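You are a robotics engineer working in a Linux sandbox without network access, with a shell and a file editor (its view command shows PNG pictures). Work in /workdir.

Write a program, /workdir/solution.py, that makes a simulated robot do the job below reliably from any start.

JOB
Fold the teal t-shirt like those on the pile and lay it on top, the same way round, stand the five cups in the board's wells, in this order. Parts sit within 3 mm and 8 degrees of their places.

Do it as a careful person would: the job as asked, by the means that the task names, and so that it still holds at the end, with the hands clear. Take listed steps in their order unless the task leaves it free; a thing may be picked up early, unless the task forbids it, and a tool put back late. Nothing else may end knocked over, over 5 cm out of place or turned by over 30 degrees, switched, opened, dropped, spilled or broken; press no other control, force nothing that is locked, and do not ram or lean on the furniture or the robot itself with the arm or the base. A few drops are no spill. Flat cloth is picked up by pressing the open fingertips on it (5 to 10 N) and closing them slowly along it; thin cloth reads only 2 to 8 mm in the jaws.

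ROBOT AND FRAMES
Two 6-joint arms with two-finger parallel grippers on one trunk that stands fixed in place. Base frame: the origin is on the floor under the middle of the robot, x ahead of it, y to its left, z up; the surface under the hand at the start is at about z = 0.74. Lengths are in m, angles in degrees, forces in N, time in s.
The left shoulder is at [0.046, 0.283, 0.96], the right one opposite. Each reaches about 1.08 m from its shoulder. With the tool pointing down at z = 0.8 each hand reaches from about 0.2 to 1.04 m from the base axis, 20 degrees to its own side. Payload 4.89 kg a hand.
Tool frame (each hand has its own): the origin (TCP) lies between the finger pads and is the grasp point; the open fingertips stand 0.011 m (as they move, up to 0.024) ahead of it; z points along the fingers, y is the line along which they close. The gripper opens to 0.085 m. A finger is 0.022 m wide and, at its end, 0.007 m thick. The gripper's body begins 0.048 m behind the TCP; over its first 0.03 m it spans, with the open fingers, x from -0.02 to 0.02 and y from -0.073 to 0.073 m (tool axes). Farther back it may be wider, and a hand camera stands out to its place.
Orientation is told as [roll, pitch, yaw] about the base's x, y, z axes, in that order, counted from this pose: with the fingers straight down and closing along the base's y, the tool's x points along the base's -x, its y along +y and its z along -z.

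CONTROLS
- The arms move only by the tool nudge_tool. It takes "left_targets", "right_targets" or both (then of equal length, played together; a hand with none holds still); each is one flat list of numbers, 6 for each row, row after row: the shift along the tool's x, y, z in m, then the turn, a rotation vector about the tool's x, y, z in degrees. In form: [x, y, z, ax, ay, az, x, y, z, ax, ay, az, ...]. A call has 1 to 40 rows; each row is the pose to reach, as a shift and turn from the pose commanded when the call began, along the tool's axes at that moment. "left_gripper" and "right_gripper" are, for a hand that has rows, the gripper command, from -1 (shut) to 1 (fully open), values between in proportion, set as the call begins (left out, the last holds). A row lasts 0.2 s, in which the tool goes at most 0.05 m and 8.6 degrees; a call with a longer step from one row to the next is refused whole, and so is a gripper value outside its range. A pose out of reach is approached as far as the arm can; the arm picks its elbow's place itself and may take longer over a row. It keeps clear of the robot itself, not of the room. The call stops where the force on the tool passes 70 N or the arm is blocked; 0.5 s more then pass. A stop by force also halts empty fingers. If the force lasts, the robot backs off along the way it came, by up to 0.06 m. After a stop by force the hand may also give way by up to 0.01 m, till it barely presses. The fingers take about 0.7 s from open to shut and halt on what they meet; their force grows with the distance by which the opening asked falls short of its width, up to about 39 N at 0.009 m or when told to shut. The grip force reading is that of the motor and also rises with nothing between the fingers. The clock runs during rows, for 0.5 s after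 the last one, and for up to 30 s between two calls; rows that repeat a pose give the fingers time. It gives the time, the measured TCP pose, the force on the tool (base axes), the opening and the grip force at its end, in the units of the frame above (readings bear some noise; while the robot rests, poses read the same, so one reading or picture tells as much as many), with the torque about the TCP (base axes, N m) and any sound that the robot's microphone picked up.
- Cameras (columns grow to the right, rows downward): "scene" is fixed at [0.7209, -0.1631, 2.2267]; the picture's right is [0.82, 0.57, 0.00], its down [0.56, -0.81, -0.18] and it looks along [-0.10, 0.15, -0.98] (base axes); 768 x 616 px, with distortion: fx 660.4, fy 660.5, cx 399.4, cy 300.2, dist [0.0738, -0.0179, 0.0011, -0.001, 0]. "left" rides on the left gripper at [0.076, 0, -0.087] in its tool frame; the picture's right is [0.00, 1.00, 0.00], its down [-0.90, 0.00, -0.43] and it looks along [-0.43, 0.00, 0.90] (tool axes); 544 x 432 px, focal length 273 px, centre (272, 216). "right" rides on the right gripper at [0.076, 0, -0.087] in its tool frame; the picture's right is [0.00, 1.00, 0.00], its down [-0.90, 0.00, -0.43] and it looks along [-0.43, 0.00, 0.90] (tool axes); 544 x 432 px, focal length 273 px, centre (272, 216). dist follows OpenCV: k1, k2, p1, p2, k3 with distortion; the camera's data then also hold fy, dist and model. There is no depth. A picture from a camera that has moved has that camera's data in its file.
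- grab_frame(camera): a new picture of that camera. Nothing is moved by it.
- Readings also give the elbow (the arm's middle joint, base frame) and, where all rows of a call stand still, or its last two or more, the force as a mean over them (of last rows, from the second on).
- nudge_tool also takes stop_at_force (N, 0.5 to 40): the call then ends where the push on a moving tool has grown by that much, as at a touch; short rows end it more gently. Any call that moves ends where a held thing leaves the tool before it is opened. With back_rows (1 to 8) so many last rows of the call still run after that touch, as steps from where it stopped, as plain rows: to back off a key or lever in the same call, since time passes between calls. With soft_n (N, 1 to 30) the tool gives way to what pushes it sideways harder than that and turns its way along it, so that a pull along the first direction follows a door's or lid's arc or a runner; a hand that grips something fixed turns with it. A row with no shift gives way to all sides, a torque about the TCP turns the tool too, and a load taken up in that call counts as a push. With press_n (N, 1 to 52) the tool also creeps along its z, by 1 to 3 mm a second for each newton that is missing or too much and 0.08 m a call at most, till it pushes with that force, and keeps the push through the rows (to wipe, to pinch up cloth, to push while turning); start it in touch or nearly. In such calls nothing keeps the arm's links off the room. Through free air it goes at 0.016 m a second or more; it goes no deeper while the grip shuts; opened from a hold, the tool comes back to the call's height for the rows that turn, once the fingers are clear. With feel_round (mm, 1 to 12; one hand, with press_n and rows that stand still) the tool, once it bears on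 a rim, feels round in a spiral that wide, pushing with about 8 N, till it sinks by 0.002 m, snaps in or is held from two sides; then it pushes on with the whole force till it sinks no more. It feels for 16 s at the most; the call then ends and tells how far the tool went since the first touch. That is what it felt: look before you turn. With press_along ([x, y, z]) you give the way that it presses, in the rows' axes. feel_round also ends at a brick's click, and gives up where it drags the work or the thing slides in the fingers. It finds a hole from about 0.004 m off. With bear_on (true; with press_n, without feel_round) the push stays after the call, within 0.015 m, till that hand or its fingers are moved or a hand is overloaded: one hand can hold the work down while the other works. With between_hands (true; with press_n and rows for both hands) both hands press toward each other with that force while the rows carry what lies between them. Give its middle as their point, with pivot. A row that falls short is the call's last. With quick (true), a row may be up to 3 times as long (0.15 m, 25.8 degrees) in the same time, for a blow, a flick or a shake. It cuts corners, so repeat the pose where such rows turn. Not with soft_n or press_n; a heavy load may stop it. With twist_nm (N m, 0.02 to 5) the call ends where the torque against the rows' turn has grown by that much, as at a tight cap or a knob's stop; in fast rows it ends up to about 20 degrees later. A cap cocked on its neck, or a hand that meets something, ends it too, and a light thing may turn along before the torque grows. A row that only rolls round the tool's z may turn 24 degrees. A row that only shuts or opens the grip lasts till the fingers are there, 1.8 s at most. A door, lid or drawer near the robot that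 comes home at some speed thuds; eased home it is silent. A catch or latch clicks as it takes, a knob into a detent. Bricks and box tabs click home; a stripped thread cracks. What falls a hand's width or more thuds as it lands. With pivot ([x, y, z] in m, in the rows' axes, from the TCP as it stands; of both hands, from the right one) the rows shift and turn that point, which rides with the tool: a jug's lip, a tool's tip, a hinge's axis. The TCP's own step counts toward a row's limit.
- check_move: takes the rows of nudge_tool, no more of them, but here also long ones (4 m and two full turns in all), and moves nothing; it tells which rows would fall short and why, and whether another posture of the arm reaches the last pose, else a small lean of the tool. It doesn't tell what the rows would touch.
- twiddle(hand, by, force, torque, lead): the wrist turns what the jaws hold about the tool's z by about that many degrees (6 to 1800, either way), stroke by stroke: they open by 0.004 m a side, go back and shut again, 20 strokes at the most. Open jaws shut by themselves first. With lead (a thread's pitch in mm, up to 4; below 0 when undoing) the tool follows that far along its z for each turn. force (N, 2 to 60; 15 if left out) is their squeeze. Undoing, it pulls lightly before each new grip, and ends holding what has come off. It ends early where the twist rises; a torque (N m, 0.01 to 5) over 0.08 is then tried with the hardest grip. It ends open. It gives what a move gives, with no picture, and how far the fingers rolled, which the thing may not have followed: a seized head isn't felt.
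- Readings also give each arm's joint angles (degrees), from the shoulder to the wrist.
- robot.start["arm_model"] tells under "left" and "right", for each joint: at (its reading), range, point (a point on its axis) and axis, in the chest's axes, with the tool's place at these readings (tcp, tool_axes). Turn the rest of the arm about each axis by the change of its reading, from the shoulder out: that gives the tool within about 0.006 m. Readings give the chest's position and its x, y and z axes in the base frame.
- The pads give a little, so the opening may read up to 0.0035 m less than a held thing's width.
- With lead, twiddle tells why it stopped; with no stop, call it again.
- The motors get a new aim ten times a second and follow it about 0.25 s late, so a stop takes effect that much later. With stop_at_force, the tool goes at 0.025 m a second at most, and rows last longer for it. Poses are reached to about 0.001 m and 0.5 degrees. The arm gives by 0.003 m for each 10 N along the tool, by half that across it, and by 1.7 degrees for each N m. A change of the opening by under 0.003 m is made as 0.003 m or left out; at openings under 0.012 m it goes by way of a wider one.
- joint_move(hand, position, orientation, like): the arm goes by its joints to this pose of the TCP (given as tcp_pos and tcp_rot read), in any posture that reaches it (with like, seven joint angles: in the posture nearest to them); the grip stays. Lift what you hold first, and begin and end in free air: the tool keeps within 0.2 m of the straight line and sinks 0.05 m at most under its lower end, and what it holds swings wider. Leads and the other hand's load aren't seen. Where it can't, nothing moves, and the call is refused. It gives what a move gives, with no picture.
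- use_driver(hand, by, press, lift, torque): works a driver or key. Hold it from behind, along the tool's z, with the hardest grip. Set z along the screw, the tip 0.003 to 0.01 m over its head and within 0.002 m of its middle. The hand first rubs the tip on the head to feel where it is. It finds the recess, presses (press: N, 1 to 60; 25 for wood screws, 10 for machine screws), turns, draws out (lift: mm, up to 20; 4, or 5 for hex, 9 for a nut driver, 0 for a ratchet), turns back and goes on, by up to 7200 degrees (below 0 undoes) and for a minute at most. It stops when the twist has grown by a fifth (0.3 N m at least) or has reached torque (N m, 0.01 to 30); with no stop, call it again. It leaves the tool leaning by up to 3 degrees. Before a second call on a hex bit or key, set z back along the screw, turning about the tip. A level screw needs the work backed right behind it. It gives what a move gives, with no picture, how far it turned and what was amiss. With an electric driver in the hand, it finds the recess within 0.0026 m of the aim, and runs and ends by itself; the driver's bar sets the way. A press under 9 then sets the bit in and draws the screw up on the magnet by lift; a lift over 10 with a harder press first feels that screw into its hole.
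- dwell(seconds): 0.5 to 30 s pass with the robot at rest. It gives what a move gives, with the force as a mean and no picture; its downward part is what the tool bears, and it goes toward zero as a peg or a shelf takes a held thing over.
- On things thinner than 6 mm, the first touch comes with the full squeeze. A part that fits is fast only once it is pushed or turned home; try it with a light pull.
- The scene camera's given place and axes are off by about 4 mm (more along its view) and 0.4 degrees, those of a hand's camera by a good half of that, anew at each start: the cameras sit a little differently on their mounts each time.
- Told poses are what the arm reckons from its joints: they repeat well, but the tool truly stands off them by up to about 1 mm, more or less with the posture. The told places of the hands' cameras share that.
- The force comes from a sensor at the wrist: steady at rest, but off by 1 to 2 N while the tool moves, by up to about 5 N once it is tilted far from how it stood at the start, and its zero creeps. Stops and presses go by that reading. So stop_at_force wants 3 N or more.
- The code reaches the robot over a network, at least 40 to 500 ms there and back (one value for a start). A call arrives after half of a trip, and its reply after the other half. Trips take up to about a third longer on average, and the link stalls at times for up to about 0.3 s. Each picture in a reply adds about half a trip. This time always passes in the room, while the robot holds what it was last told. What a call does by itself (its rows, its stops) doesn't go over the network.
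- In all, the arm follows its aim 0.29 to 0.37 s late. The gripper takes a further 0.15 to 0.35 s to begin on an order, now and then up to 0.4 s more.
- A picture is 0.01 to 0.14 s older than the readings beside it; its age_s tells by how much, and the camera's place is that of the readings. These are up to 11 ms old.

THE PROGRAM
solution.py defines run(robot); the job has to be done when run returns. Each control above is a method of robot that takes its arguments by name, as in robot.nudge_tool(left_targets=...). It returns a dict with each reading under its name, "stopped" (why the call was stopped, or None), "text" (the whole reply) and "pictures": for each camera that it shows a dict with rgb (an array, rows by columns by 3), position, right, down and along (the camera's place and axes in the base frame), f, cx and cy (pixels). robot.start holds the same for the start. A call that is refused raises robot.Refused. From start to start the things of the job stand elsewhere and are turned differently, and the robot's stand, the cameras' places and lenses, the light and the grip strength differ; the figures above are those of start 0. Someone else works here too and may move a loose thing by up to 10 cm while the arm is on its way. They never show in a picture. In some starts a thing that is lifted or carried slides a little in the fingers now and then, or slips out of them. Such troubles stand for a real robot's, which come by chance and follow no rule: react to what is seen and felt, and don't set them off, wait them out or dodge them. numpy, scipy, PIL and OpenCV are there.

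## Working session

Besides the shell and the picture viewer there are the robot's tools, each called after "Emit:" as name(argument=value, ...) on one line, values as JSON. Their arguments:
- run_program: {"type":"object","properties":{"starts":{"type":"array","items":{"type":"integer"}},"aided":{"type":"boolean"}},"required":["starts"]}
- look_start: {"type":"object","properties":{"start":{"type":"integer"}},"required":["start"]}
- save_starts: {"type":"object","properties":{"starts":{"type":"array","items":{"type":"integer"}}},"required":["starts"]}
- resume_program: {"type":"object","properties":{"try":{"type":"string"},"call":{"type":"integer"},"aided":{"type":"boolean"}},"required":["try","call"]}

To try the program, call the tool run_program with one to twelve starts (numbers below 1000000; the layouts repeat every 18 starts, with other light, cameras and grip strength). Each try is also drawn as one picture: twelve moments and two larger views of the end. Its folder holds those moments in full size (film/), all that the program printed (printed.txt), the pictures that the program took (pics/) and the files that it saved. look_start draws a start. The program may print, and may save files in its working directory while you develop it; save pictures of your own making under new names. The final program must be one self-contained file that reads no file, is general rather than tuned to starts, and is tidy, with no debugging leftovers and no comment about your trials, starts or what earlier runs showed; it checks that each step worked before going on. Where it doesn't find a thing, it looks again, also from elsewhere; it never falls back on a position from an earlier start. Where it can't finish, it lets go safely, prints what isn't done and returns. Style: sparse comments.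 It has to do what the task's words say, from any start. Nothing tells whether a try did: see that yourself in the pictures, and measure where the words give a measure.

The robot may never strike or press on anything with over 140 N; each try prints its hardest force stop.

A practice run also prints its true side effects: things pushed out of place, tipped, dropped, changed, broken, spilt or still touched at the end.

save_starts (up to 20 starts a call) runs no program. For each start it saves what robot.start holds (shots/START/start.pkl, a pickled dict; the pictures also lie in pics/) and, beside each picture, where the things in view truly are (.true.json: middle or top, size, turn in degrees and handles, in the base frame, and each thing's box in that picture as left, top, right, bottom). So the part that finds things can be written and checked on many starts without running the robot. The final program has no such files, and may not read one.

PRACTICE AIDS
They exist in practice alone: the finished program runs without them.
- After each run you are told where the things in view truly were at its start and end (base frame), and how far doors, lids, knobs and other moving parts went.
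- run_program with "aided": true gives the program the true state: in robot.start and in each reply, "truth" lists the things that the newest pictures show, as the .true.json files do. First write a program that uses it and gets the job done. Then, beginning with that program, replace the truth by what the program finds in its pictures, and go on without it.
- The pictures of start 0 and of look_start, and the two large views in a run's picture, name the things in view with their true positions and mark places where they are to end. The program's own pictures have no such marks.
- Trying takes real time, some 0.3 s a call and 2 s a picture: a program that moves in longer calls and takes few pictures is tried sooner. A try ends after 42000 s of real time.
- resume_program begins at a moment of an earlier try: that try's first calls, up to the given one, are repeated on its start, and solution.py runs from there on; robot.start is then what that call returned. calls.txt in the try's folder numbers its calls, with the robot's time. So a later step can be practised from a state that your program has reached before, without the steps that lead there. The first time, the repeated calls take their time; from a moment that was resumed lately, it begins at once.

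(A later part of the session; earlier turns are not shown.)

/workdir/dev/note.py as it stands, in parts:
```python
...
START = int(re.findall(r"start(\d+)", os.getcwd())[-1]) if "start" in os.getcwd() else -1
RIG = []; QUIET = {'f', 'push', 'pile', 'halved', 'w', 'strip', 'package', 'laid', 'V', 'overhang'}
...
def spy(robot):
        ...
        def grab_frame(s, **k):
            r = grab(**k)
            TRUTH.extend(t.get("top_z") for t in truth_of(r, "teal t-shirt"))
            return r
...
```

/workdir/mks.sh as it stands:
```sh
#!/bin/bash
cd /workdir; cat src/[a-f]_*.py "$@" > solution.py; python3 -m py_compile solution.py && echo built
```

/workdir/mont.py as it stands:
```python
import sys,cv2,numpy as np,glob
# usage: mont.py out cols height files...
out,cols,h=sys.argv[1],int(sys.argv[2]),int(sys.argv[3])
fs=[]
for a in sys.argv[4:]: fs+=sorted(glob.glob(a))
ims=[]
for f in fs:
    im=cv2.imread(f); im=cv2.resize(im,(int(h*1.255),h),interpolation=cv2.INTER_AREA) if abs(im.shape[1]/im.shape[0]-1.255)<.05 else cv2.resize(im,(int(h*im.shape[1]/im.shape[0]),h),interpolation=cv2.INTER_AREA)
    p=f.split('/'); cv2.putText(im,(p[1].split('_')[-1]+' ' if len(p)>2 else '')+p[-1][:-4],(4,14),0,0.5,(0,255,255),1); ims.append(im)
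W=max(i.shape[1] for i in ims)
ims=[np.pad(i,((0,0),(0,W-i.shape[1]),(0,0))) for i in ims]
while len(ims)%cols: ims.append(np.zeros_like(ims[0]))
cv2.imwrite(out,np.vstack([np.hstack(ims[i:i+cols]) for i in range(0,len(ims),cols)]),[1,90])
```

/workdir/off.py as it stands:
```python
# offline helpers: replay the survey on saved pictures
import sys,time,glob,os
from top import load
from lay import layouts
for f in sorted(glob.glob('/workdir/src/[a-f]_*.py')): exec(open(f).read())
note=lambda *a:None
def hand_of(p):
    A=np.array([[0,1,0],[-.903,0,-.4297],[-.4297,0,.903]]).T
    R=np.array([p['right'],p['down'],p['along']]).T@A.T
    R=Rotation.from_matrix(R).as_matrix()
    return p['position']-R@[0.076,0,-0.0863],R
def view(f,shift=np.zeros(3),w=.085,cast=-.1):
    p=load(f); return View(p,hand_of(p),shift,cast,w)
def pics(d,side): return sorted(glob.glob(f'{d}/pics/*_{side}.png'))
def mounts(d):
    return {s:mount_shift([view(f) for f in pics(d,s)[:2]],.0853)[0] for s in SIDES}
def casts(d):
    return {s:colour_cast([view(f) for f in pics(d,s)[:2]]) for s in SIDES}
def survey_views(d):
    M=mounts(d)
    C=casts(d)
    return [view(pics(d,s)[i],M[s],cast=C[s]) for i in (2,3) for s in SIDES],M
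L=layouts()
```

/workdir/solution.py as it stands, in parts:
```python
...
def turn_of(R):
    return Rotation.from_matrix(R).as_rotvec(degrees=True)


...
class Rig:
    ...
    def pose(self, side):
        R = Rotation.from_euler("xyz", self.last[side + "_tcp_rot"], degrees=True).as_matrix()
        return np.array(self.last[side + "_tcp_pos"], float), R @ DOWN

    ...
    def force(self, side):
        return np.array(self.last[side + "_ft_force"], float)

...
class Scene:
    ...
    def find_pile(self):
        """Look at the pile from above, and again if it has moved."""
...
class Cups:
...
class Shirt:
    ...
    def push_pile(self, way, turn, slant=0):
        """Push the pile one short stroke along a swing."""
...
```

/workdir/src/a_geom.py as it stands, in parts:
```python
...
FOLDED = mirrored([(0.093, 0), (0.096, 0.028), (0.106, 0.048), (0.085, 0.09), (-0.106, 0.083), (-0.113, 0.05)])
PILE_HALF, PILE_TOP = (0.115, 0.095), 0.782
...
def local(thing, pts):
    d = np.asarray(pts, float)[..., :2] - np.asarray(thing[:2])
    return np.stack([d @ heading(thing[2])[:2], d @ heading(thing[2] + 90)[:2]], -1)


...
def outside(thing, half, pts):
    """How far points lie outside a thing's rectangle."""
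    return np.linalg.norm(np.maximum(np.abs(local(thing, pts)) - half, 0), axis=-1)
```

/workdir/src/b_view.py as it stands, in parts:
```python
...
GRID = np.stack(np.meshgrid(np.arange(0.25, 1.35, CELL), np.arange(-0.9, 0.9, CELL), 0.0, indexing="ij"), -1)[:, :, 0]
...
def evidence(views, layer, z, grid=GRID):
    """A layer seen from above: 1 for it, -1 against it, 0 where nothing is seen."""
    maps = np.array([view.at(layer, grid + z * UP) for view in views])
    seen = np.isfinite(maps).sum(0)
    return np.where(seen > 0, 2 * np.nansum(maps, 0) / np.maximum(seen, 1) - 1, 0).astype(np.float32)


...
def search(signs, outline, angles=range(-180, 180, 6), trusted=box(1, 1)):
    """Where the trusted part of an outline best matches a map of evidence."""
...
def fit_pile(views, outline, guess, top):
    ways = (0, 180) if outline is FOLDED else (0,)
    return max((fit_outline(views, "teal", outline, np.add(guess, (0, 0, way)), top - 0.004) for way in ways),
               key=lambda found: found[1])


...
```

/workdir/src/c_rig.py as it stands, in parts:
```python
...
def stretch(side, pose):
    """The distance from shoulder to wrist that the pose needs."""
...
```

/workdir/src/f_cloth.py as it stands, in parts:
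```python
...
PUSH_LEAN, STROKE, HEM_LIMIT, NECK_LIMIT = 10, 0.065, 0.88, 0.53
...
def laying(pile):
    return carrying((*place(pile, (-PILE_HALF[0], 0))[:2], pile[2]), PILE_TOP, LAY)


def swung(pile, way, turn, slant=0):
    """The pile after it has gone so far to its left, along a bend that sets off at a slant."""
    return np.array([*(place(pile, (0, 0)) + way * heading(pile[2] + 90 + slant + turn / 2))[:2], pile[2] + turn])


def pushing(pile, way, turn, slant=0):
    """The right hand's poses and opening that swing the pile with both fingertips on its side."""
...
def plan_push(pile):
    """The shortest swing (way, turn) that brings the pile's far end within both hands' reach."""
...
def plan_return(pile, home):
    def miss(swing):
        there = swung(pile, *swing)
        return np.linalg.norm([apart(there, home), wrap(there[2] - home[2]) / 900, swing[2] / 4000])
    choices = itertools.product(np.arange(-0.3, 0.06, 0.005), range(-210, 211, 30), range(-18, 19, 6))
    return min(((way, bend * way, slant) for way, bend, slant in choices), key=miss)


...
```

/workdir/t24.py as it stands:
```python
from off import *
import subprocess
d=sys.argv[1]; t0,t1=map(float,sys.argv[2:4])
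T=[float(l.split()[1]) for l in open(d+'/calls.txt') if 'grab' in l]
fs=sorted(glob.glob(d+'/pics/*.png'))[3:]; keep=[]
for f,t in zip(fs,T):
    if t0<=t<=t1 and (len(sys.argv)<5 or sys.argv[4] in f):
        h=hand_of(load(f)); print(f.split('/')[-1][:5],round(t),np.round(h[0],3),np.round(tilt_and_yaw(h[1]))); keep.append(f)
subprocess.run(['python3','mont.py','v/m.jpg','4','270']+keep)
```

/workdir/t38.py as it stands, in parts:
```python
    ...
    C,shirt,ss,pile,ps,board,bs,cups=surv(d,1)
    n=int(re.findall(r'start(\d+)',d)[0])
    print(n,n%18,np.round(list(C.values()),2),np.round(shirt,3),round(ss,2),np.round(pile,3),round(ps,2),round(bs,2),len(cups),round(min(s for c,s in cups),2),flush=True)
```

Emit:
run_program(starts=[370,371,372,373,374,376,377,380,381,382,385,387])

```text
start 370: the program ran to its end; ended at 756 s after 361 calls; force stops 0; side effects: none; picture: runs/054_start370/film.png
truly, at the start (base frame, m): teal t-shirt middle [0.834, 0.0, 0.742], its own corners (two of the hem, then the upper outer ends) [[1.066, 0.166, 0.742], [1.065, -0.167, 0.742], [0.719, -0.253, 0.743], [0.719, 0.252, 0.743]], the middle of its top edge [0.631, 0.0, 0.742], 100% lying open; prize board middle [0.74, 0.323, 0.75], turned 80.0 degrees; prize cup middle [0.667, -0.425, 0.771], turned 104.0 degrees; prize cup middle [0.791, -0.259, 0.771], turned 129.0 degrees; prize cup middle [0.756, -0.326, 0.771], turned -58.0 degrees; prize cup middle [0.731, -0.393, 0.771], turned 120.0 degrees; prize cup middle [0.703, -0.533, 0.771], turned 61.0 degrees
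truly, at the end (base frame, m): teal t-shirt middle [0.947, -0.33, 0.797], its own corners (two of the hem, then the upper outer ends) [[0.999, -0.26, 0.797], [1.018, -0.341, 0.807], [1.009, -0.332, 0.816], [0.974, -0.304, 0.811]], the middle of its top edge [1.051, -0.322, 0.785], 27% lying open; prize board middle [0.74, 0.323, 0.75], turned 80.0 degrees; prize cup middle [0.842, 0.304, 0.785], turned 80.0 degrees; prize cup middle [0.689, 0.331, 0.785], turned 79.0 degrees; prize cup middle [0.791, 0.314, 0.785], turned -100.0 degrees; prize cup middle [0.74, 0.324, 0.785], turned 79.0 degrees; prize cup middle [0.638, 0.341, 0.785], turned 79.0 degrees

start 371: the program ran to its end; ended at 482 s after 303 calls; force stops 0; side effects: none; picture: runs/054_start371/film.png
truly, at the start (base frame, m): teal t-shirt middle [0.784, 0.15, 0.742], its own corners (two of the hem, then the upper outer ends) [[1.016, 0.316, 0.742], [1.015, -0.017, 0.742], [0.669, -0.103, 0.743], [0.669, 0.402, 0.743]], the middle of its top edge [0.581, 0.15, 0.742], 100% lying open; prize board middle [0.865, 0.461, 0.75], turned -93.0 degrees; prize cup middle [0.612, -0.347, 0.771], turned 14.0 degrees; prize cup middle [0.659, -0.251, 0.771], turned 86.0 degrees; prize cup middle [0.623, -0.085, 0.771], turned -12.0 degrees; prize cup middle [0.671, -0.383, 0.771], turned -135.0 degrees; prize cup middle [0.568, -0.124, 0.771], turned -5.0 degrees; folded teal t-shirt middle [0.823, -0.224, 0.771], turned -90.0 degrees; folded teal t-shirt middle [0.818, -0.23, 0.75], turned -93.0 degrees
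truly, at the end (base frame, m): teal t-shirt middle [0.81, -0.22, 0.795], its own corners (two of the hem, then the upper outer ends) [[0.892, -0.203, 0.794], [0.889, -0.267, 0.79], [0.87, -0.231, 0.794], [0.849, -0.169, 0.811]], the middle of its top edge [0.919, -0.193, 0.783], 28% lying open; prize board middle [0.865, 0.461, 0.75], turned -93.0 degrees; prize cup middle [0.814, 0.464, 0.785], turned -4.0 degrees; prize cup middle [0.865, 0.461, 0.785], turned 87.0 degrees; prize cup middle [0.918, 0.458, 0.785], turned -4.0 degrees; prize cup middle [0.761, 0.467, 0.785], turned -93.0 degrees; prize cup middle [0.969, 0.456, 0.785], turned -3.0 degrees

start 372: the program ran to its end; ended at 766 s after 437 calls; force stops 0; side effects: none; picture: runs/054_start372/film.png
truly, at the start (base frame, m): teal t-shirt middle [0.834, 0.05, 0.742], its own corners (two of the hem, then the upper outer ends) [[1.066, 0.216, 0.742], [1.065, -0.117, 0.742], [0.719, -0.203, 0.743], [0.719, 0.302, 0.743]], the middle of its top edge [0.631, 0.05, 0.742], 100% lying open; prize board middle [0.77, 0.452, 0.75], turned 106.0 degrees; prize cup middle [0.622, -0.333, 0.771], turned -151.0 degrees; prize cup middle [0.635, -0.404, 0.771], turned -166.0 degrees; prize cup middle [0.701, -0.475, 0.771], turned 112.0 degrees; prize cup middle [0.678, -0.303, 0.771], turned 93.0 degrees; prize cup middle [0.641, -0.218, 0.771], turned 16.0 degrees
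truly, at the end (base frame, m): teal t-shirt middle [0.872, -0.334, 0.796], its own corners (two of the hem, then the upper outer ends) [[0.953, -0.299, 0.811], [0.948, -0.387, 0.79], [0.94, -0.369, 0.808], [0.904, -0.355, 0.786]], the middle of its top edge [0.973, -0.331, 0.787], 27% lying open; prize board middle [0.771, 0.452, 0.75], turned 106.0 degrees; prize cup middle [0.72, 0.437, 0.785], turned 106.0 degrees; prize cup middle [0.67, 0.423, 0.785], turned -164.0 degrees; prize cup middle [0.77, 0.451, 0.785], turned 106.0 degrees; prize cup middle [0.82, 0.465, 0.785], turned 106.0 degrees; prize cup middle [0.871, 0.479, 0.785], turned 106.0 degrees

start 373: the program ran to its end; ended at 495 s after 304 calls; force stops 0; side effects: none; picture: runs/054_start373/film.png
truly, at the start (base frame, m): teal t-shirt middle [0.734, 0.1, 0.742], its own corners (two of the hem, then the upper outer ends) [[0.966, 0.266, 0.742], [0.965, -0.067, 0.742], [0.619, -0.153, 0.743], [0.619, 0.352, 0.743]], the middle of its top edge [0.531, 0.1, 0.742], 100% lying open; prize board middle [0.792, 0.492, 0.75], turned -137.0 degrees; prize cup middle [0.549, -0.14, 0.771], turned 135.0 degrees; prize cup middle [0.624, -0.285, 0.771], turned -11.0 degrees; prize cup middle [0.563, -0.453, 0.771], turned 107.0 degrees; prize cup middle [0.513, -0.382, 0.771], turned -13.0 degrees; prize cup middle [0.531, -0.299, 0.771], turned -127.0 degrees; folded teal t-shirt middle [0.806, -0.279, 0.771], turned -64.0 degrees; folded teal t-shirt middle [0.803, -0.287, 0.75], turned -67.0 degrees
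truly, at the end (base frame, m): teal t-shirt middle [0.794, -0.284, 0.796], its own corners (two of the hem, then the upper outer ends) [[0.842, -0.231, 0.791], [0.873, -0.29, 0.796], [0.837, -0.263, 0.787], [0.843, -0.253, 0.805]], the middle of its top edge [0.896, -0.244, 0.783], 28% lying open; prize board middle [0.792, 0.492, 0.75], turned -137.0 degrees; prize cup middle [0.864, 0.417, 0.785], turned 133.0 degrees; prize cup middle [0.827, 0.455, 0.785], turned -46.0 degrees; prize cup middle [0.756, 0.53, 0.785], turned -46.0 degrees; prize cup middle [0.792, 0.492, 0.785], turned -46.0 degrees; prize cup middle [0.722, 0.568, 0.785], turned 134.0 degrees

start 374: the program ran to its end; ended at 810 s after 387 calls; force stops 0; side effects: none; picture: runs/054_start374/film.png
truly, at the start (base frame, m): teal t-shirt middle [0.834, -0.05, 0.742], its own corners (two of the hem, then the upper outer ends) [[1.066, 0.116, 0.742], [1.065, -0.217, 0.742], [0.719, -0.303, 0.743], [0.719, 0.202, 0.743]], the middle of its top edge [0.631, -0.05, 0.742], 100% lying open; prize board middle [0.825, 0.417, 0.75], turned -136.0 degrees; prize cup middle [0.609, -0.536, 0.771], turned -117.0 degrees; prize cup middle [0.635, -0.357, 0.771], turned -172.0 degrees; prize cup middle [0.751, -0.486, 0.771], turned -144.0 degrees; prize cup middle [0.669, -0.548, 0.771], turned -170.0 degrees; prize cup middle [0.712, -0.405, 0.771], turned -97.0 degrees; folded teal t-shirt middle [0.948, -0.406, 0.771], turned -109.0 degrees; folded teal t-shirt middle [0.941, -0.41, 0.75], turned -111.0 degrees
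truly, at the end (base frame, m): teal t-shirt middle [0.922, -0.394, 0.795], its own corners (two of the hem, then the upper outer ends) [[1.011, -0.371, 0.792], [0.986, -0.456, 0.799], [0.967, -0.413, 0.814], [0.992, -0.397, 0.809]], the middle of its top edge [1.017, -0.436, 0.783], 29% lying open; prize board middle [0.825, 0.417, 0.75], turned -136.0 degrees; prize cup middle [0.789, 0.454, 0.785], turned -136.0 degrees; prize cup middle [0.899, 0.342, 0.785], turned -136.0 degrees; prize cup middle [0.752, 0.492, 0.785], turned 45.0 degrees; prize cup middle [0.825, 0.417, 0.785], turned 134.0 degrees; prize cup middle [0.862, 0.379, 0.785], turned -135.0 degrees

start 376: the program ran to its end; ended at 456 s after 280 calls; force stops 0; side effects: none; picture: runs/054_start376/film.png
truly, at the start (base frame, m): teal t-shirt middle [0.734, 0.0, 0.742], its own corners (two of the hem, then the upper outer ends) [[0.966, 0.166, 0.742], [0.965, -0.167, 0.742], [0.619, -0.253, 0.743], [0.619, 0.252, 0.743]], the middle of its top edge [0.531, 0.0, 0.742], 100% lying open; prize board middle [0.732, 0.436, 0.75], turned 20.0 degrees; prize cup middle [0.708, -0.485, 0.771], turned -41.0 degrees; prize cup middle [0.52, -0.38, 0.771], turned 165.0 degrees; prize cup middle [0.525, -0.31, 0.771], turned 110.0 degrees; prize cup middle [0.574, -0.416, 0.771], turned 143.0 degrees; prize cup middle [0.654, -0.303, 0.771], turned 30.0 degrees; folded teal t-shirt middle [0.847, -0.281, 0.771], turned -86.0 degrees; folded teal t-shirt middle [0.842, -0.288, 0.75], turned -88.0 degrees
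truly, at the end (base frame, m): teal t-shirt middle [0.835, -0.281, 0.795], its own corners (two of the hem, then the upper outer ends) [[0.91, -0.272, 0.797], [0.89, -0.373, 0.813], [0.871, -0.263, 0.798], [0.896, -0.273, 0.805]], the middle of its top edge [0.946, -0.267, 0.783], 30% lying open; prize board middle [0.732, 0.436, 0.75], turned 20.0 degrees; prize cup middle [0.732, 0.435, 0.785], turned -70.0 degrees; prize cup middle [0.697, 0.535, 0.785], turned 110.0 degrees; prize cup middle [0.714, 0.485, 0.785], turned 20.0 degrees; prize cup middle [0.75, 0.387, 0.785], turned 110.0 degrees; prize cup middle [0.766, 0.339, 0.785], turned -70.0 degrees

start 377: the program ran to its end; ended at 625 s after 364 calls; force stops 0; side effects: none; picture: runs/054_start377/film.png
truly, at the start (base frame, m): teal t-shirt middle [0.679, -0.026, 0.742], its own corners (two of the hem, then the upper outer ends) [[0.911, 0.139, 0.742], [0.91, -0.194, 0.742], [0.563, -0.278, 0.743], [0.565, 0.227, 0.743]], the middle of its top edge [0.476, -0.025, 0.742], 100% lying open; prize board middle [0.585, 0.278, 0.75], turned -83.0 degrees; prize cup middle [0.613, -0.532, 0.771], turned 125.0 degrees; prize cup middle [0.616, -0.341, 0.771], turned 124.0 degrees; prize cup middle [0.515, -0.282, 0.771], turned -70.0 degrees; prize cup middle [0.482, -0.542, 0.771], turned -41.0 degrees; prize cup middle [0.507, -0.446, 0.771], turned -126.0 degrees; folded teal t-shirt middle [0.81, -0.391, 0.771], turned -81.0 degrees; folded teal t-shirt middle [0.805, -0.398, 0.75], turned -84.0 degrees
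truly, at the end (base frame, m): teal t-shirt middle [0.8, -0.388, 0.796], its own corners (two of the hem, then the upper outer ends) [[0.888, -0.358, 0.803], [0.887, -0.409, 0.804], [0.838, -0.396, 0.81], [0.839, -0.315, 0.809]], the middle of its top edge [0.899, -0.371, 0.795], 27% lying open; prize board middle [0.585, 0.278, 0.75], turned -83.0 degrees; prize cup middle [0.534, 0.271, 0.785], turned -172.0 degrees; prize cup middle [0.636, 0.284, 0.785], turned 97.0 degrees; prize cup middle [0.689, 0.292, 0.785], turned -82.0 degrees; prize cup middle [0.482, 0.263, 0.785], turned 8.0 degrees; prize cup middle [0.586, 0.278, 0.785], turned -83.0 degrees; folded teal t-shirt middle [0.81, -0.38, 0.771], turned -81.0 degrees; folded teal t-shirt middle [0.806, -0.383, 0.75], turned -83.0 degrees

start 380: the program ran to its end; ended at 671 s after 356 calls; force stops 0; side effects: none; picture: runs/054_start380/film.png
truly, at the start (base frame, m): teal t-shirt middle [0.834, 0.0, 0.742], its own corners (two of the hem, then the upper outer ends) [[1.066, 0.166, 0.742], [1.065, -0.167, 0.742], [0.719, -0.253, 0.743], [0.719, 0.252, 0.743]], the middle of its top edge [0.631, 0.0, 0.742], 100% lying open; prize board middle [0.794, 0.436, 0.75], turned 35.0 degrees; prize cup middle [0.636, -0.365, 0.771], turned -117.0 degrees; prize cup middle [0.726, -0.456, 0.771], turned 159.0 degrees; prize cup middle [0.778, -0.526, 0.771], turned -95.0 degrees; prize cup middle [0.811, -0.323, 0.771], turned -117.0 degrees; prize cup middle [0.849, -0.201, 0.771], turned 105.0 degrees
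truly, at the end (base frame, m): teal t-shirt middle [0.959, -0.354, 0.795], its own corners (two of the hem, then the upper outer ends) [[1.03, -0.347, 0.792], [1.03, -0.391, 0.786], [1.028, -0.326, 0.792], [0.988, -0.319, 0.791]], the middle of its top edge [1.077, -0.337, 0.783], 29% lying open; prize board middle [0.794, 0.436, 0.75], turned 35.0 degrees; prize cup middle [0.765, 0.478, 0.785], turned -146.0 degrees; prize cup middle [0.735, 0.522, 0.785], turned 125.0 degrees; prize cup middle [0.825, 0.393, 0.785], turned -145.0 degrees; prize cup middle [0.795, 0.436, 0.785], turned -145.0 degrees; prize cup middle [0.854, 0.35, 0.785], turned 35.0 degrees

start 381: the program ran to its end; ended at 489 s after 290 calls; force stops 0; side effects: none; picture: runs/054_start381/film.png
truly, at the start (base frame, m): teal t-shirt middle [0.734, 0.05, 0.742], its own corners (two of the hem, then the upper outer ends) [[0.966, 0.216, 0.742], [0.965, -0.117, 0.742], [0.619, -0.203, 0.743], [0.619, 0.302, 0.743]], the middle of its top edge [0.531, 0.05, 0.742], 100% lying open; prize board middle [0.67, 0.46, 0.75], turned -150.0 degrees; prize cup middle [0.523, -0.281, 0.771], turned -171.0 degrees; prize cup middle [0.642, -0.251, 0.771], turned -22.0 degrees; prize cup middle [0.58, -0.388, 0.771], turned 98.0 degrees; prize cup middle [0.588, -0.26, 0.771], turned -173.0 degrees; prize cup middle [0.615, -0.503, 0.771], turned 32.0 degrees; folded teal t-shirt middle [0.817, -0.274, 0.771], turned -89.0 degrees; folded teal t-shirt middle [0.812, -0.28, 0.75], turned -92.0 degrees
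truly, at the end (base frame, m): teal t-shirt middle [0.803, -0.276, 0.795], its own corners (two of the hem, then the upper outer ends) [[0.874, -0.242, 0.791], [0.87, -0.33, 0.788], [0.858, -0.281, 0.787], [0.857, -0.266, 0.79]], the middle of its top edge [0.918, -0.3, 0.783], 29% lying open; prize board middle [0.67, 0.46, 0.75], turned -150.0 degrees; prize cup middle [0.695, 0.415, 0.785], turned -150.0 degrees; prize cup middle [0.67, 0.461, 0.785], turned -60.0 degrees; prize cup middle [0.644, 0.507, 0.785], turned 30.0 degrees; prize cup middle [0.722, 0.37, 0.785], turned 120.0 degrees; prize cup middle [0.618, 0.551, 0.785], turned -60.0 degrees

start 382: the program ran to its end; ended at 507 s after 287 calls; force stops 0; side effects: none; picture: runs/054_start382/film.png
truly, at the start (base frame, m): teal t-shirt middle [0.684, 0.15, 0.742], its own corners (two of the hem, then the upper outer ends) [[0.916, 0.316, 0.742], [0.915, -0.017, 0.742], [0.569, -0.103, 0.743], [0.569, 0.402, 0.743]], the middle of its top edge [0.481, 0.15, 0.742], 100% lying open; prize board middle [0.753, 0.46, 0.75], turned -82.0 degrees; prize cup middle [0.516, -0.112, 0.771], turned -128.0 degrees; prize cup middle [0.579, -0.151, 0.771], turned -104.0 degrees; prize cup middle [0.476, -0.253, 0.771], turned 55.0 degrees; prize cup middle [0.527, -0.358, 0.771], turned -125.0 degrees; prize cup middle [0.468, -0.182, 0.771], turned 82.0 degrees; folded teal t-shirt middle [0.803, -0.157, 0.771], turned -90.0 degrees; folded teal t-shirt middle [0.797, -0.163, 0.75], turned -93.0 degrees
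truly, at the end (base frame, m): teal t-shirt middle [0.786, -0.154, 0.797], its own corners (two of the hem, then the upper outer ends) [[0.851, -0.139, 0.789], [0.84, -0.196, 0.803], [0.833, -0.158, 0.786], [0.856, -0.152, 0.809]], the middle of its top edge [0.895, -0.156, 0.785], 27% lying open; prize board middle [0.767, 0.378, 0.75], turned -84.0 degrees; prize cup middle [0.818, 0.383, 0.785], turned -84.0 degrees; prize cup middle [0.869, 0.39, 0.785], turned -84.0 degrees; prize cup middle [0.716, 0.373, 0.785], turned 96.0 degrees; prize cup middle [0.663, 0.368, 0.785], turned -85.0 degrees; prize cup middle [0.766, 0.378, 0.785], turned 6.0 degrees

start 385: the program ran to its end; ended at 601 s after 326 calls; force stops 0; side effects: none; picture: runs/054_start385/film.png
truly, at the start (base frame, m): teal t-shirt middle [0.834, 0.1, 0.742], its own corners (two of the hem, then the upper outer ends) [[1.066, 0.266, 0.742], [1.065, -0.067, 0.742], [0.719, -0.153, 0.743], [0.719, 0.352, 0.743]], the middle of its top edge [0.631, 0.1, 0.742], 100% lying open; prize board middle [0.853, 0.529, 0.75], turned 69.0 degrees; prize cup middle [0.701, -0.217, 0.771], turned -168.0 degrees; prize cup middle [0.623, -0.328, 0.771], turned -61.0 degrees; prize cup middle [0.726, -0.307, 0.771], turned -147.0 degrees; prize cup middle [0.68, -0.151, 0.771], turned 133.0 degrees; prize cup middle [0.646, -0.216, 0.771], turned -173.0 degrees; folded teal t-shirt middle [0.928, -0.238, 0.771], turned -89.0 degrees; folded teal t-shirt middle [0.923, -0.244, 0.75], turned -91.0 degrees
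truly, at the end (base frame, m): teal t-shirt middle [0.908, -0.235, 0.797], its own corners (two of the hem, then the upper outer ends) [[1.01, -0.213, 0.8], [1.012, -0.279, 0.791], [1.001, -0.231, 0.798], [0.938, -0.203, 0.802]], the middle of its top edge [0.994, -0.198, 0.803], 26% lying open; prize board middle [0.853, 0.529, 0.75], turned 69.0 degrees; prize cup middle [0.902, 0.511, 0.785], turned 159.0 degrees; prize cup middle [0.854, 0.529, 0.785], turned -111.0 degrees; prize cup middle [0.756, 0.566, 0.785], turned 159.0 degrees; prize cup middle [0.805, 0.548, 0.785], turned 69.0 degrees; prize cup middle [0.95, 0.493, 0.785], turned 159.0 degrees

start 387: the program ran to its end; ended at 265 s after 150 calls; force stops 0; side effects: prize pile was pushed out of place; picture: runs/054_start387/film.png
truly, at the start (base frame, m): teal t-shirt middle [0.834, 0.0, 0.742], its own corners (two of the hem, then the upper outer ends) [[1.066, 0.166, 0.742], [1.065, -0.167, 0.742], [0.719, -0.253, 0.743], [0.719, 0.252, 0.743]], the middle of its top edge [0.631, 0.0, 0.742], 100% lying open; prize board middle [0.77, 0.364, 0.75], turned -82.0 degrees; prize cup middle [0.691, -0.348, 0.771], turned -95.0 degrees; prize cup middle [0.765, -0.346, 0.771], turned -140.0 degrees; prize cup middle [0.632, -0.304, 0.771], turned 161.0 degrees; prize cup middle [0.656, -0.508, 0.771], turned -165.0 degrees; prize cup middle [0.712, -0.452, 0.771], turned 139.0 degrees; folded teal t-shirt middle [0.992, -0.303, 0.771], turned -63.0 degrees; folded teal t-shirt middle [0.99, -0.311, 0.75], turned -65.0 degrees
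truly, at the end (base frame, m): teal t-shirt middle [0.814, 0.044, 0.754], its own corners (two of the hem, then the upper outer ends) [[0.853, 0.054, 0.749], [0.861, 0.029, 0.75], [0.882, 0.017, 0.756], [0.871, 0.06, 0.761]], the middle of its top edge [0.898, 0.027, 0.776], 25% lying open; prize board middle [0.77, 0.364, 0.75], turned -82.0 degrees; prize cup middle [0.691, -0.348, 0.771], turned -95.0 degrees; prize cup middle [0.765, -0.346, 0.771], turned -140.0 degrees; prize cup middle [0.632, -0.304, 0.771], turned 161.0 degrees; prize cup middle [0.656, -0.508, 0.771], turned -165.0 degrees; prize cup middle [0.712, -0.452, 0.771], turned 139.0 degrees
The pile is not back in its place.
Stopped, as the pile is out of reach. Not done: folding the shirt onto the pile; standing the cups in the wells.
```

```bash
cd /workdir; cp -r runs/054_start387 keep/p/; python3 rep7.py runs/054_*
```

```text
054_start370 10 [152, 168, 172] [141, 190, 184] [196, 196, 179] 198
054_start371 11 [157, 162, 174] [142, 175, 175] [188, 186, 174] 194
054_start372 12 [152, 162, 172] [148, 180, 181] [184, 182, 180] 184
054_start373 13 [150, 160, 164] [138, 176, 172] [187, 184, 165] 195
054_start374 14 [154, 162, 176] [144, 184, 182] [200, 193, 181] 202
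054_start376 16 [142, 153, 160] [126, 197, 182] [190, 206, 184] 210
054_start377 17 [144, 154, 158] [156, 164, 166] [192, 197, 171] 201
054_start380 2 [154, 160, 164] [136, 184, 178] [176, 196, 170] 198
054_start381 3 [157, 168, 174] [140, 182, 180] [188, 186, 176] 199
054_start382 4 [158, 164, 170] [142, 168, 176] [186, 190, 174] 194
054_start385 7 [146, 156, 164] [158, 166, 172] [209, 196, 176] 211
runs/054_start387 fail list index out of range
```

View /workdir/v/m.jpg

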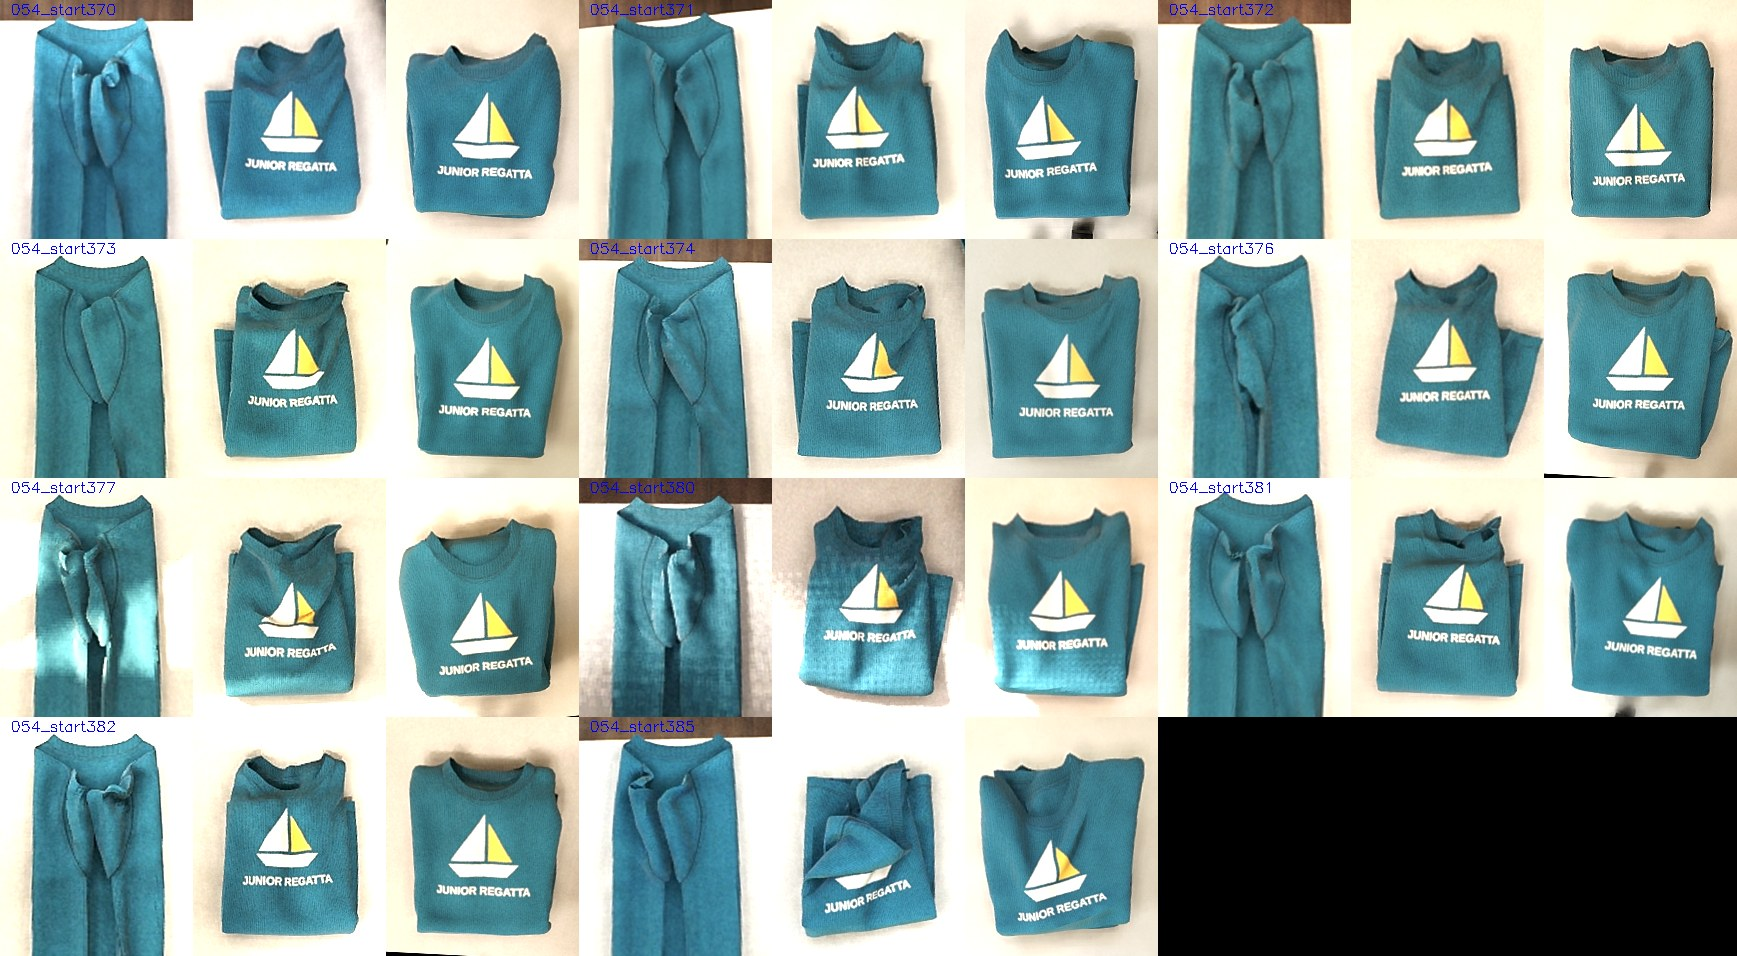

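```bash
cd /workdir; cp -r runs/054_start385 runs/054_start376 keep/p/; python3 t24.py runs/054_start387 150 270 right; tail -50 runs/054_start387/calls.txt | awk '{printf "%s:%s:%s ",$1,$2,substr($4,1,1)}'
```

```text
131_r 167 [ 0.57  -0.033  0.845] [20. -5. 90.]
146_r 191 [ 0.925 -0.337  1.037] [  6. -12.  28.]
154_r 208 [ 0.918 -0.288  1.041] [ 4. -9. 25.]
163_r 226 [ 0.91  -0.231  1.04 ] [ 3. -9. 19.]
171_r 242 [ 0.899 -0.192  1.037] [  3. -13.  13.]
179_r 259 [ 0.894 -0.153  1.037] [  3. -13.  14.]
101:160.0:n 102:162.4:n 103:162.5:g 104:164.8:n 105:166.2:n 106:166.3:g 107:166.6:g 108:167.9:n 109:168.9:n 110:170.3:n 111:176.1:n 112:177.6:n 113:181.4:n 114:183.2:n 115:184.7:n 116:186.1:n 117:188.5:n 118:188.7:g 119:191.0:n 120:191.2:g 121:193.5:n 122:194.7:n 123:199.0:n 124:205.0:n 125:206.4:n 126:208.3:n 127:208.5:g 128:210.7:n 129:211.8:n 130:216.2:n 131:222.2:n 132:223.5:n 133:225.5:n 134:225.7:g 135:228.0:n 136:229.2:n 137:233.6:n 138:238.0:n 139:239.4:n 140:241.4:n 141:241.6:g 142:243.7:n 143:244.9:n 144:249.2:n 145:255.2:n 146:256.6:n 147:258.8:n 148:258.9:g 149:263.1:n 150:265.3:n 
```

View /workdir/v/m.jpg

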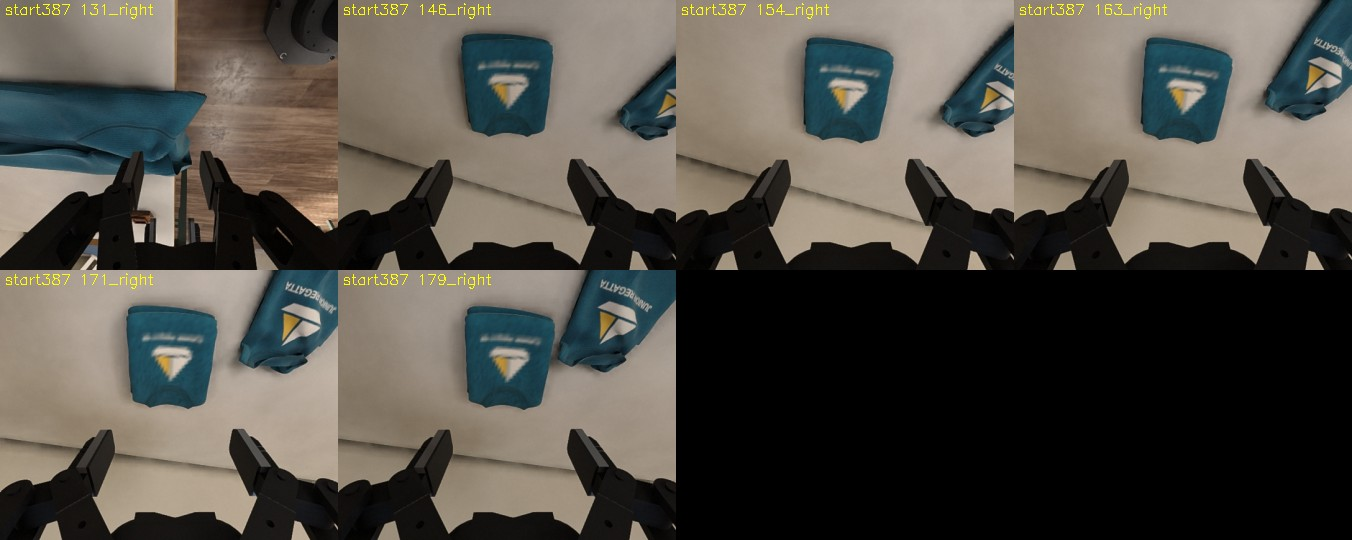

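```bash
cd /workdir && cat > t39.py <<'E'
from off import *
d='runs/054_start387'; M=mounts(d); C=casts(d)
pile=np.array([.992,-.303,27.])
for n in (146,154,163,171,179):
    v=view(f'{d}/pics/{n}_right.png',M['right'],cast=C['right'])
    cloth=evidence([v],"teal",PILE_TOP); cloth[outside(pile,PILE_HALF,GRID)>.11]=0
    pred=pile
    pile,s=fit_pile([v],FOLDED,search(cloth,FOLDED,pile[2]+np.arange(-40,41,5)),PILE_TOP)
    st={side:round(max(stretch(side,p) for p in path),3) for side,path in laying(pile).items()}
    try: pl=plan_push(pile)
    except Trouble: pl=None
    print(n,'pred',np.round(pred,3),'seen',np.round(pile,3),round(s,2),st,pl, None if not pl else np.round(swung(pile,*pl),3))
    if n==146: home=pile
    r=plan_return(pile,home); print('   return',np.round(r,3), abs(r[0])>.01 and pushing(pile,r[0]/4,r[1]/4,r[2]) is not None)
    if pl: sh=1/np.ceil(pl[0]/STROKE); pile=swung(pile,sh*pl[0],sh*pl[1])
for k,l in L.items() if isinstance(L,dict) else enumerate(L):
    p=np.array([*l['pile'][:2],l['pile_az']]); pl=plan_push(p); q=swung(p,*pl)
    print(k,np.round(p,3),np.round(pl,2),np.round(q,3),pl[0] and (pushing(p,*pl)[1],pushing(q,-pl[0],-pl[1])[1]))
E
python3 t39.py
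```

```text
146 pred [ 0.992 -0.303 27.   ] seen [ 0.987 -0.307 27.961] 0.67 {'left': np.float64(0.915), 'right': np.float64(0.811)} (np.float64(0.14), np.float64(-8.4)) [ 0.931 -0.179 19.561]
   return [ 0. -0.  0.] False
154 pred [ 0.966 -0.266 25.161] seen [ 0.976 -0.262 19.544] 0.7 {'left': np.float64(0.873), 'right': np.float64(0.779)} (np.float64(0.09999999999999999), np.float64(0.0)) [ 0.942 -0.167 19.544]
   return [ -0.045   9.45  -12.   ] True
163 pred [ 0.959 -0.215 19.544] seen [ 0.973 -0.211 11.272] 0.69 {'left': np.float64(0.843), 'right': np.float64(0.756)} (np.float64(0.06999999999999999), np.float64(4.199999999999999)) [ 0.957 -0.143 15.472]
   return [ -0.095  17.1   -12.   ] True
171 pred [ 0.966 -0.177 13.372] seen [ 0.97  -0.176 10.927] 0.67 {'left': np.float64(0.821), 'right': np.float64(0.754)} (np.float64(0.04), np.float64(2.4)) [ 0.962 -0.136 13.327]
   return [ -0.135  16.2   -12.   ] True
179 pred [ 0.962 -0.136 13.327] seen [ 0.967 -0.136  9.387] 0.69 {'left': np.float64(0.801), 'right': np.float64(0.752)} None None
   return [ -0.17  20.4  -12.  ] False
0 [ 0.87  -0.241 12.   ] [0 0] [ 0.87  -0.241 12.   ] 0
1 [ 0.807 -0.363 13.   ] [0.03 0.  ] [ 0.8   -0.334 13.   ] (0.06, 0.06)
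2 [ 0.974 -0.354  4.   ] [ 0.18 19.8 ] [ 0.931 -0.179 23.8  ] (0.055, 0.055)
3 [ 0.817 -0.274  1.   ] [0 0] [ 0.817 -0.274  1.   ] 0
4 [ 0.803 -0.157  0.   ] [0 0] [ 0.803 -0.157  0.   ] 0
5 [ 0.822 -0.303 -8.   ] [0 0] [ 0.822 -0.303 -8.   ] 0
6 [ 0.954 -0.358  4.   ] [ 0.16 17.6 ] [ 0.919 -0.202 21.6  ] (0.06, 0.06)
7 [ 0.928 -0.238  1.   ] [0.05 5.5 ] [ 0.925 -0.188  6.5  ] (0.06, 0.055)
8 [ 0.909 -0.338 13.   ] [0.1 0. ] [ 0.887 -0.241 13.   ] (0.06, 0.06)
9 [ 0.992 -0.303 27.   ] [ 0.14 -8.4 ] [ 0.938 -0.174 18.6  ] (0.033, 0.06)
10 [ 0.963 -0.337  8.   ] [ 0.15 16.5 ] [ 0.921 -0.193 24.5  ] (0.055, 0.06)
11 [ 0.823 -0.224  0.   ] [0 0] [ 0.823 -0.224  0.   ] 0
12 [ 0.887 -0.34  -8.   ] [ 0.1 16. ] [ 0.887 -0.24   8.   ] (0.06, 0.06)
13 [ 0.806 -0.279 26.   ] [0 0] [ 0.806 -0.279 26.   ] 0
14 [  0.948  -0.406 -19.   ] [ 0.25 40.  ] [ 0.944 -0.156 21.   ] (0.045, 0.033)
15 [ 0.896 -0.373 20.   ] [0.11 0.  ] [ 0.858 -0.27  20.   ] (0.06, 0.06)
16 [ 0.847 -0.281  4.   ] [0 0] [ 0.847 -0.281  4.   ] 0
17 [ 0.81  -0.392  9.   ] [0.06 0.  ] [ 0.801 -0.333  9.   ] (0.06, 0.06)
```

```bash
cd /workdir && cat > t40.py <<'E'
import glob,re,numpy as np,sys
from off import *
rows=[]
for f in sorted(glob.glob('runs/0[3-9]*/notes.txt')):
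    ls=open(f).read().split('\n')
    for a,b in zip(ls,ls[1:]):
        if a.startswith('push') and b.startswith('pile'):
            g=lambda s:np.array(s[s.index('[')+1:s.index(']')].split(),float)
            w=a.split(); p,q=g(a),g(b); new=int(f[5:8])>=43
            rows.append((int(f[5:8]),int(re.findall(r'start(\d+)',f)[0])%18,float(w[1]),float(w[2]),float(w[3]) if new else 0,float(w[4 if new else 3]),*(1000*local(p,q)),q[2]-p[2]))
R=np.array(rows)
for sgn in (1,-1):
  for w in sorted(set(R[:,5])):
    r=R[(np.sign(R[:,2])==sgn)&(R[:,5]==w)]
    if len(r): print(sgn,w,len(r),'du dv dturn',r[:,6:].mean(0).round(1),r[:,6:].std(0).round(1),'bend',(r[:,3]/r[:,2]).mean().round())
np.set_printoptions(suppress=True,linewidth=150); print(R[(R[:,2]>0)&(R[:,5]<.056)].round(3))
E
python3 t40.py
```

```text
1 0.033 1 du dv dturn [ 9.  -2.  -4.2] [0. 0. 0.] bend -57.0
1 0.045 1 du dv dturn [ 5.  -0.9 -1.8] [0. 0. 0.] bend 0.0
1 0.055 9 du dv dturn [ 1.6  1.6 -0.7] [6.2 1.9 3.3] bend 115.0
1 0.06 40 du dv dturn [-1.1  1.6  1.3] [1.7 3.  0.5] bend 50.0
-1 0.038 1 du dv dturn [ 1.2 -0.7  4.7] [0. 0. 0.] bend 217.0
-1 0.045 3 du dv dturn [4.2 3.2 1.7] [0.6 2.  0.5] bend 60.0
-1 0.055 15 du dv dturn [-1.8  0.3 -0.1] [6.1 8.4 2.9] bend 116.0
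-1 0.06 38 du dv dturn [ 0.5 12.   1.4] [3.7 5.6 1.3] bend 59.0
[[33.     2.     0.17  27.     0.     0.055 -2.462  2.634  1.47 ]
 [33.     2.     0.11   7.     0.     0.055  3.78   1.926 -1.779]
 [33.     9.     0.14  -8.     0.     0.033  8.993 -2.029 -4.224]
 [33.     9.     0.1    0.     0.     0.045  5.026 -0.86  -1.771]
 [33.     9.     0.06   0.     0.     0.055  5.665 -1.978 -2.595]
 [33.    14.     0.16  34.     0.     0.055 -4.763  2.513  2.249]
 [33.    14.     0.1   16.     0.     0.055 -0.4    2.2   -0.143]
 [49.     2.     0.17  27.     0.     0.055 -5.147  4.302  3.52 ]
 [49.     2.     0.11   0.     0.     0.055 15.226 -1.476 -8.009]
 [49.     2.     0.07   8.     0.     0.055  4.781  3.024 -2.07 ]
 [49.    14.     0.11  18.     0.     0.055 -2.708  1.633  1.344]]
```

```bash
cd /workdir && ls -t dev | head -12; tail -n 45 runs/051_*/solution.py
```

```text
var.py
x.py
t_half.py
t_rel.py
t_res.py
t_mix.py
t_near.py
note.py
t_full.py
t_cups.py
e_cups_v1.py
t_cloth.py
            self.return_pile(home)


import os, time, re
T0 = time.time()
START = int(re.findall(r"start(\d+)", os.getcwd())[-1]) if "start" in os.getcwd() else -1
RIG = []; QUIET = {'f', 'push', 'pile', 'halved', 'w', 'strip', 'package', 'laid', 'V', 'overhang'}
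def note(*a):
    open('notes.txt','a').write(' '.join(str(x) for x in a)+'\n')
    if str(a[0]) in QUIET: return
    print(f"[{RIG[0].last['time_s'] if RIG else 0:.0f}s {time.time()-T0:.0f}w]", *[str(x)[:110] for x in a], flush=True)
def truth_of(reply, name):
    return [t for t in reply.get("truth", []) if t["name"] == name]
TRUTH = []
def top_z():
    return TRUTH[-1] if TRUTH else None
def spy(robot):
    grab = robot.grab_frame
    class R:
        def __getattr__(s, k): return getattr(robot, k)
        def grab_frame(s, **k):
            r = grab(**k)
            TRUTH.extend(t.get("top_z") for t in truth_of(r, "teal t-shirt"))
            return r
    return R()


def run(robot):
    robot = spy(robot)
    rig = Rig(robot); RIG.append(rig)
    scene = Scene(rig); scene.pile = np.array([0.95, -0.37, 0]); rig.mount = {s: np.array(v) for s, v in MOUNTS[START].items()}
    p, R = rig.aim["left"]; a = R @ (-0.19, 0, 0.98); c = p + R @ LENS; c = c + a * (TABLE - c[2]) / a[2]
    scene.shirt = np.array([c[0] - 0.19, c[1], 0])
    shirt = Shirt(rig, scene, Cups(rig, scene))
    shift, release = rig.shift, shirt.release
    def snap():
        for s in SIDES: robot.grab_frame(camera=s)
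    def shift2(sides, by, **k):
        r = shift(sides, by, **k)
        if k.get("step") == 0.025: print([rig.width(s) for s in SIDES]); snap()
        return r
    def release2(*a): snap(); release(*a)
    rig.shift, shirt.release = shift2, release2
    shirt.fold_in_half(shirt.look(0.19, 0.58, TABLE + 0.004))
MOUNTS = {1010: {'left': [-0.00325, 0.00057, 0.00181], 'right': [-0.00102, 0.00179, 0.00239]}, 1014: {'left': [-0.00283, -0.00183, -0.00052], 'right': [-0.00088, -0.00183, -0.00025]}, 1016: {'left': [0.00043, -0.0001, -0.00327], 'right': [0.0004, 0.00077, 0.00216]}, 1018: {'left': [0.00075, -0.003, 0.00113], 'right': [-0.00061, -0.00025, 0.0006]}, 1020: {'left': [0.00089, 0.00031, -0.00103], 'right': [0.00111, -0.00048, -0.00236]}, 1022: {'left': [-0.00162, 0.00196, -0.00177], 'right': [-0.00244, 0.00037, 0.00175]}, 1023: {'left': [-0.00102, -0.00251, -0.00051], 'right': [0.00305, -0.0018, -0.0034]}, 1040: {'left': [-0.00145, 0.00034, -0.0028], 'right': [1e-05, 0.00235, 0.0008]}}
```

```bash
cd /workdir && cat > mkres.py <<'E'
# usage: mkres.py dirs... -> dev/x.py with calibrations + a setup() for resumed tries
from off import *
out={}
for d in sys.argv[1:]:
    n=int(d.split('start')[1]); l=L[n%18]
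    out[n]=dict(mount={k:np.round(v,5).tolist() for k,v in mounts(d).items()},cast={k:float(v) for k,v in casts(d).items()},pile=[*map(float,l['pile'][:2]),l['pile_az']],neck=[*map(float,l['neck'][:2]),0.])
open('dev/x.py','w').write('CAL = '+repr(out)+'''
def setup(robot):
    robot = spy(robot); c = CAL[START]
    rig = Rig(robot); RIG.append(rig)
    rig.mount = {s: np.array(v) for s, v in c["mount"].items()}; rig.cast = c["cast"]
    scene = Scene(rig); scene.pile = np.array(c["pile"]); scene.shirt = np.array(c["neck"]); scene.shirt[0] -= np.clip(scene.shirt[0] - .53, 0, .05)
    return robot, rig, scene, Shirt(rig, scene, Cups(rig, scene))
''')
E
python3 mkres.py runs/054_* && cat > dev/t_push.py <<'E'
def run(robot):
    robot, rig, scene, shirt = setup(robot)
    follow, look = rig.follow, rig.look
    def follow2(paths, **k):
        if k.get("stop_at_force") != 25: return follow(paths, **k)
        P = paths["right"]; f0 = rig.force("right"); t0 = np.array(rig.last["right_ft_torque"])
        for part in (P[:3], P[3:6], P[6:9], P[9:]):
            r = follow({"right": part}, **k); p, R = rig.pose("right")
            print("   err", np.round(1000 * (p - part[-1][0])), np.round(turn_of(R @ part[-1][1].T), 1), "F", np.round(rig.force("right") - f0, 1), "T", np.round(rig.last["right_ft_torque"] - t0, 2), r, round(stretch("right", part[-1]), 3))
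            if part is not P[9:]: robot.grab_frame(camera="right")
        return r
    def look2(side, holding=False):
        r = robot.grab_frame(camera=side)
        print([{k: v for k, v in t.items() if k not in ("name", "box")} for t in r.get("truth", []) if "folded" in t["name"]])
        return rig.view(side, r, holding)
    rig.follow, rig.look = follow2, look2
    scene.find_pile()
    for _ in range(3):
        pl = plan_push(scene.pile); print(np.round(scene.pile, 3), pl)
        shirt.push_pile(*pl); scene.find_pile()
E
./mks.sh dev/note.py dev/x.py dev/t_push.py
```

```text
built
```

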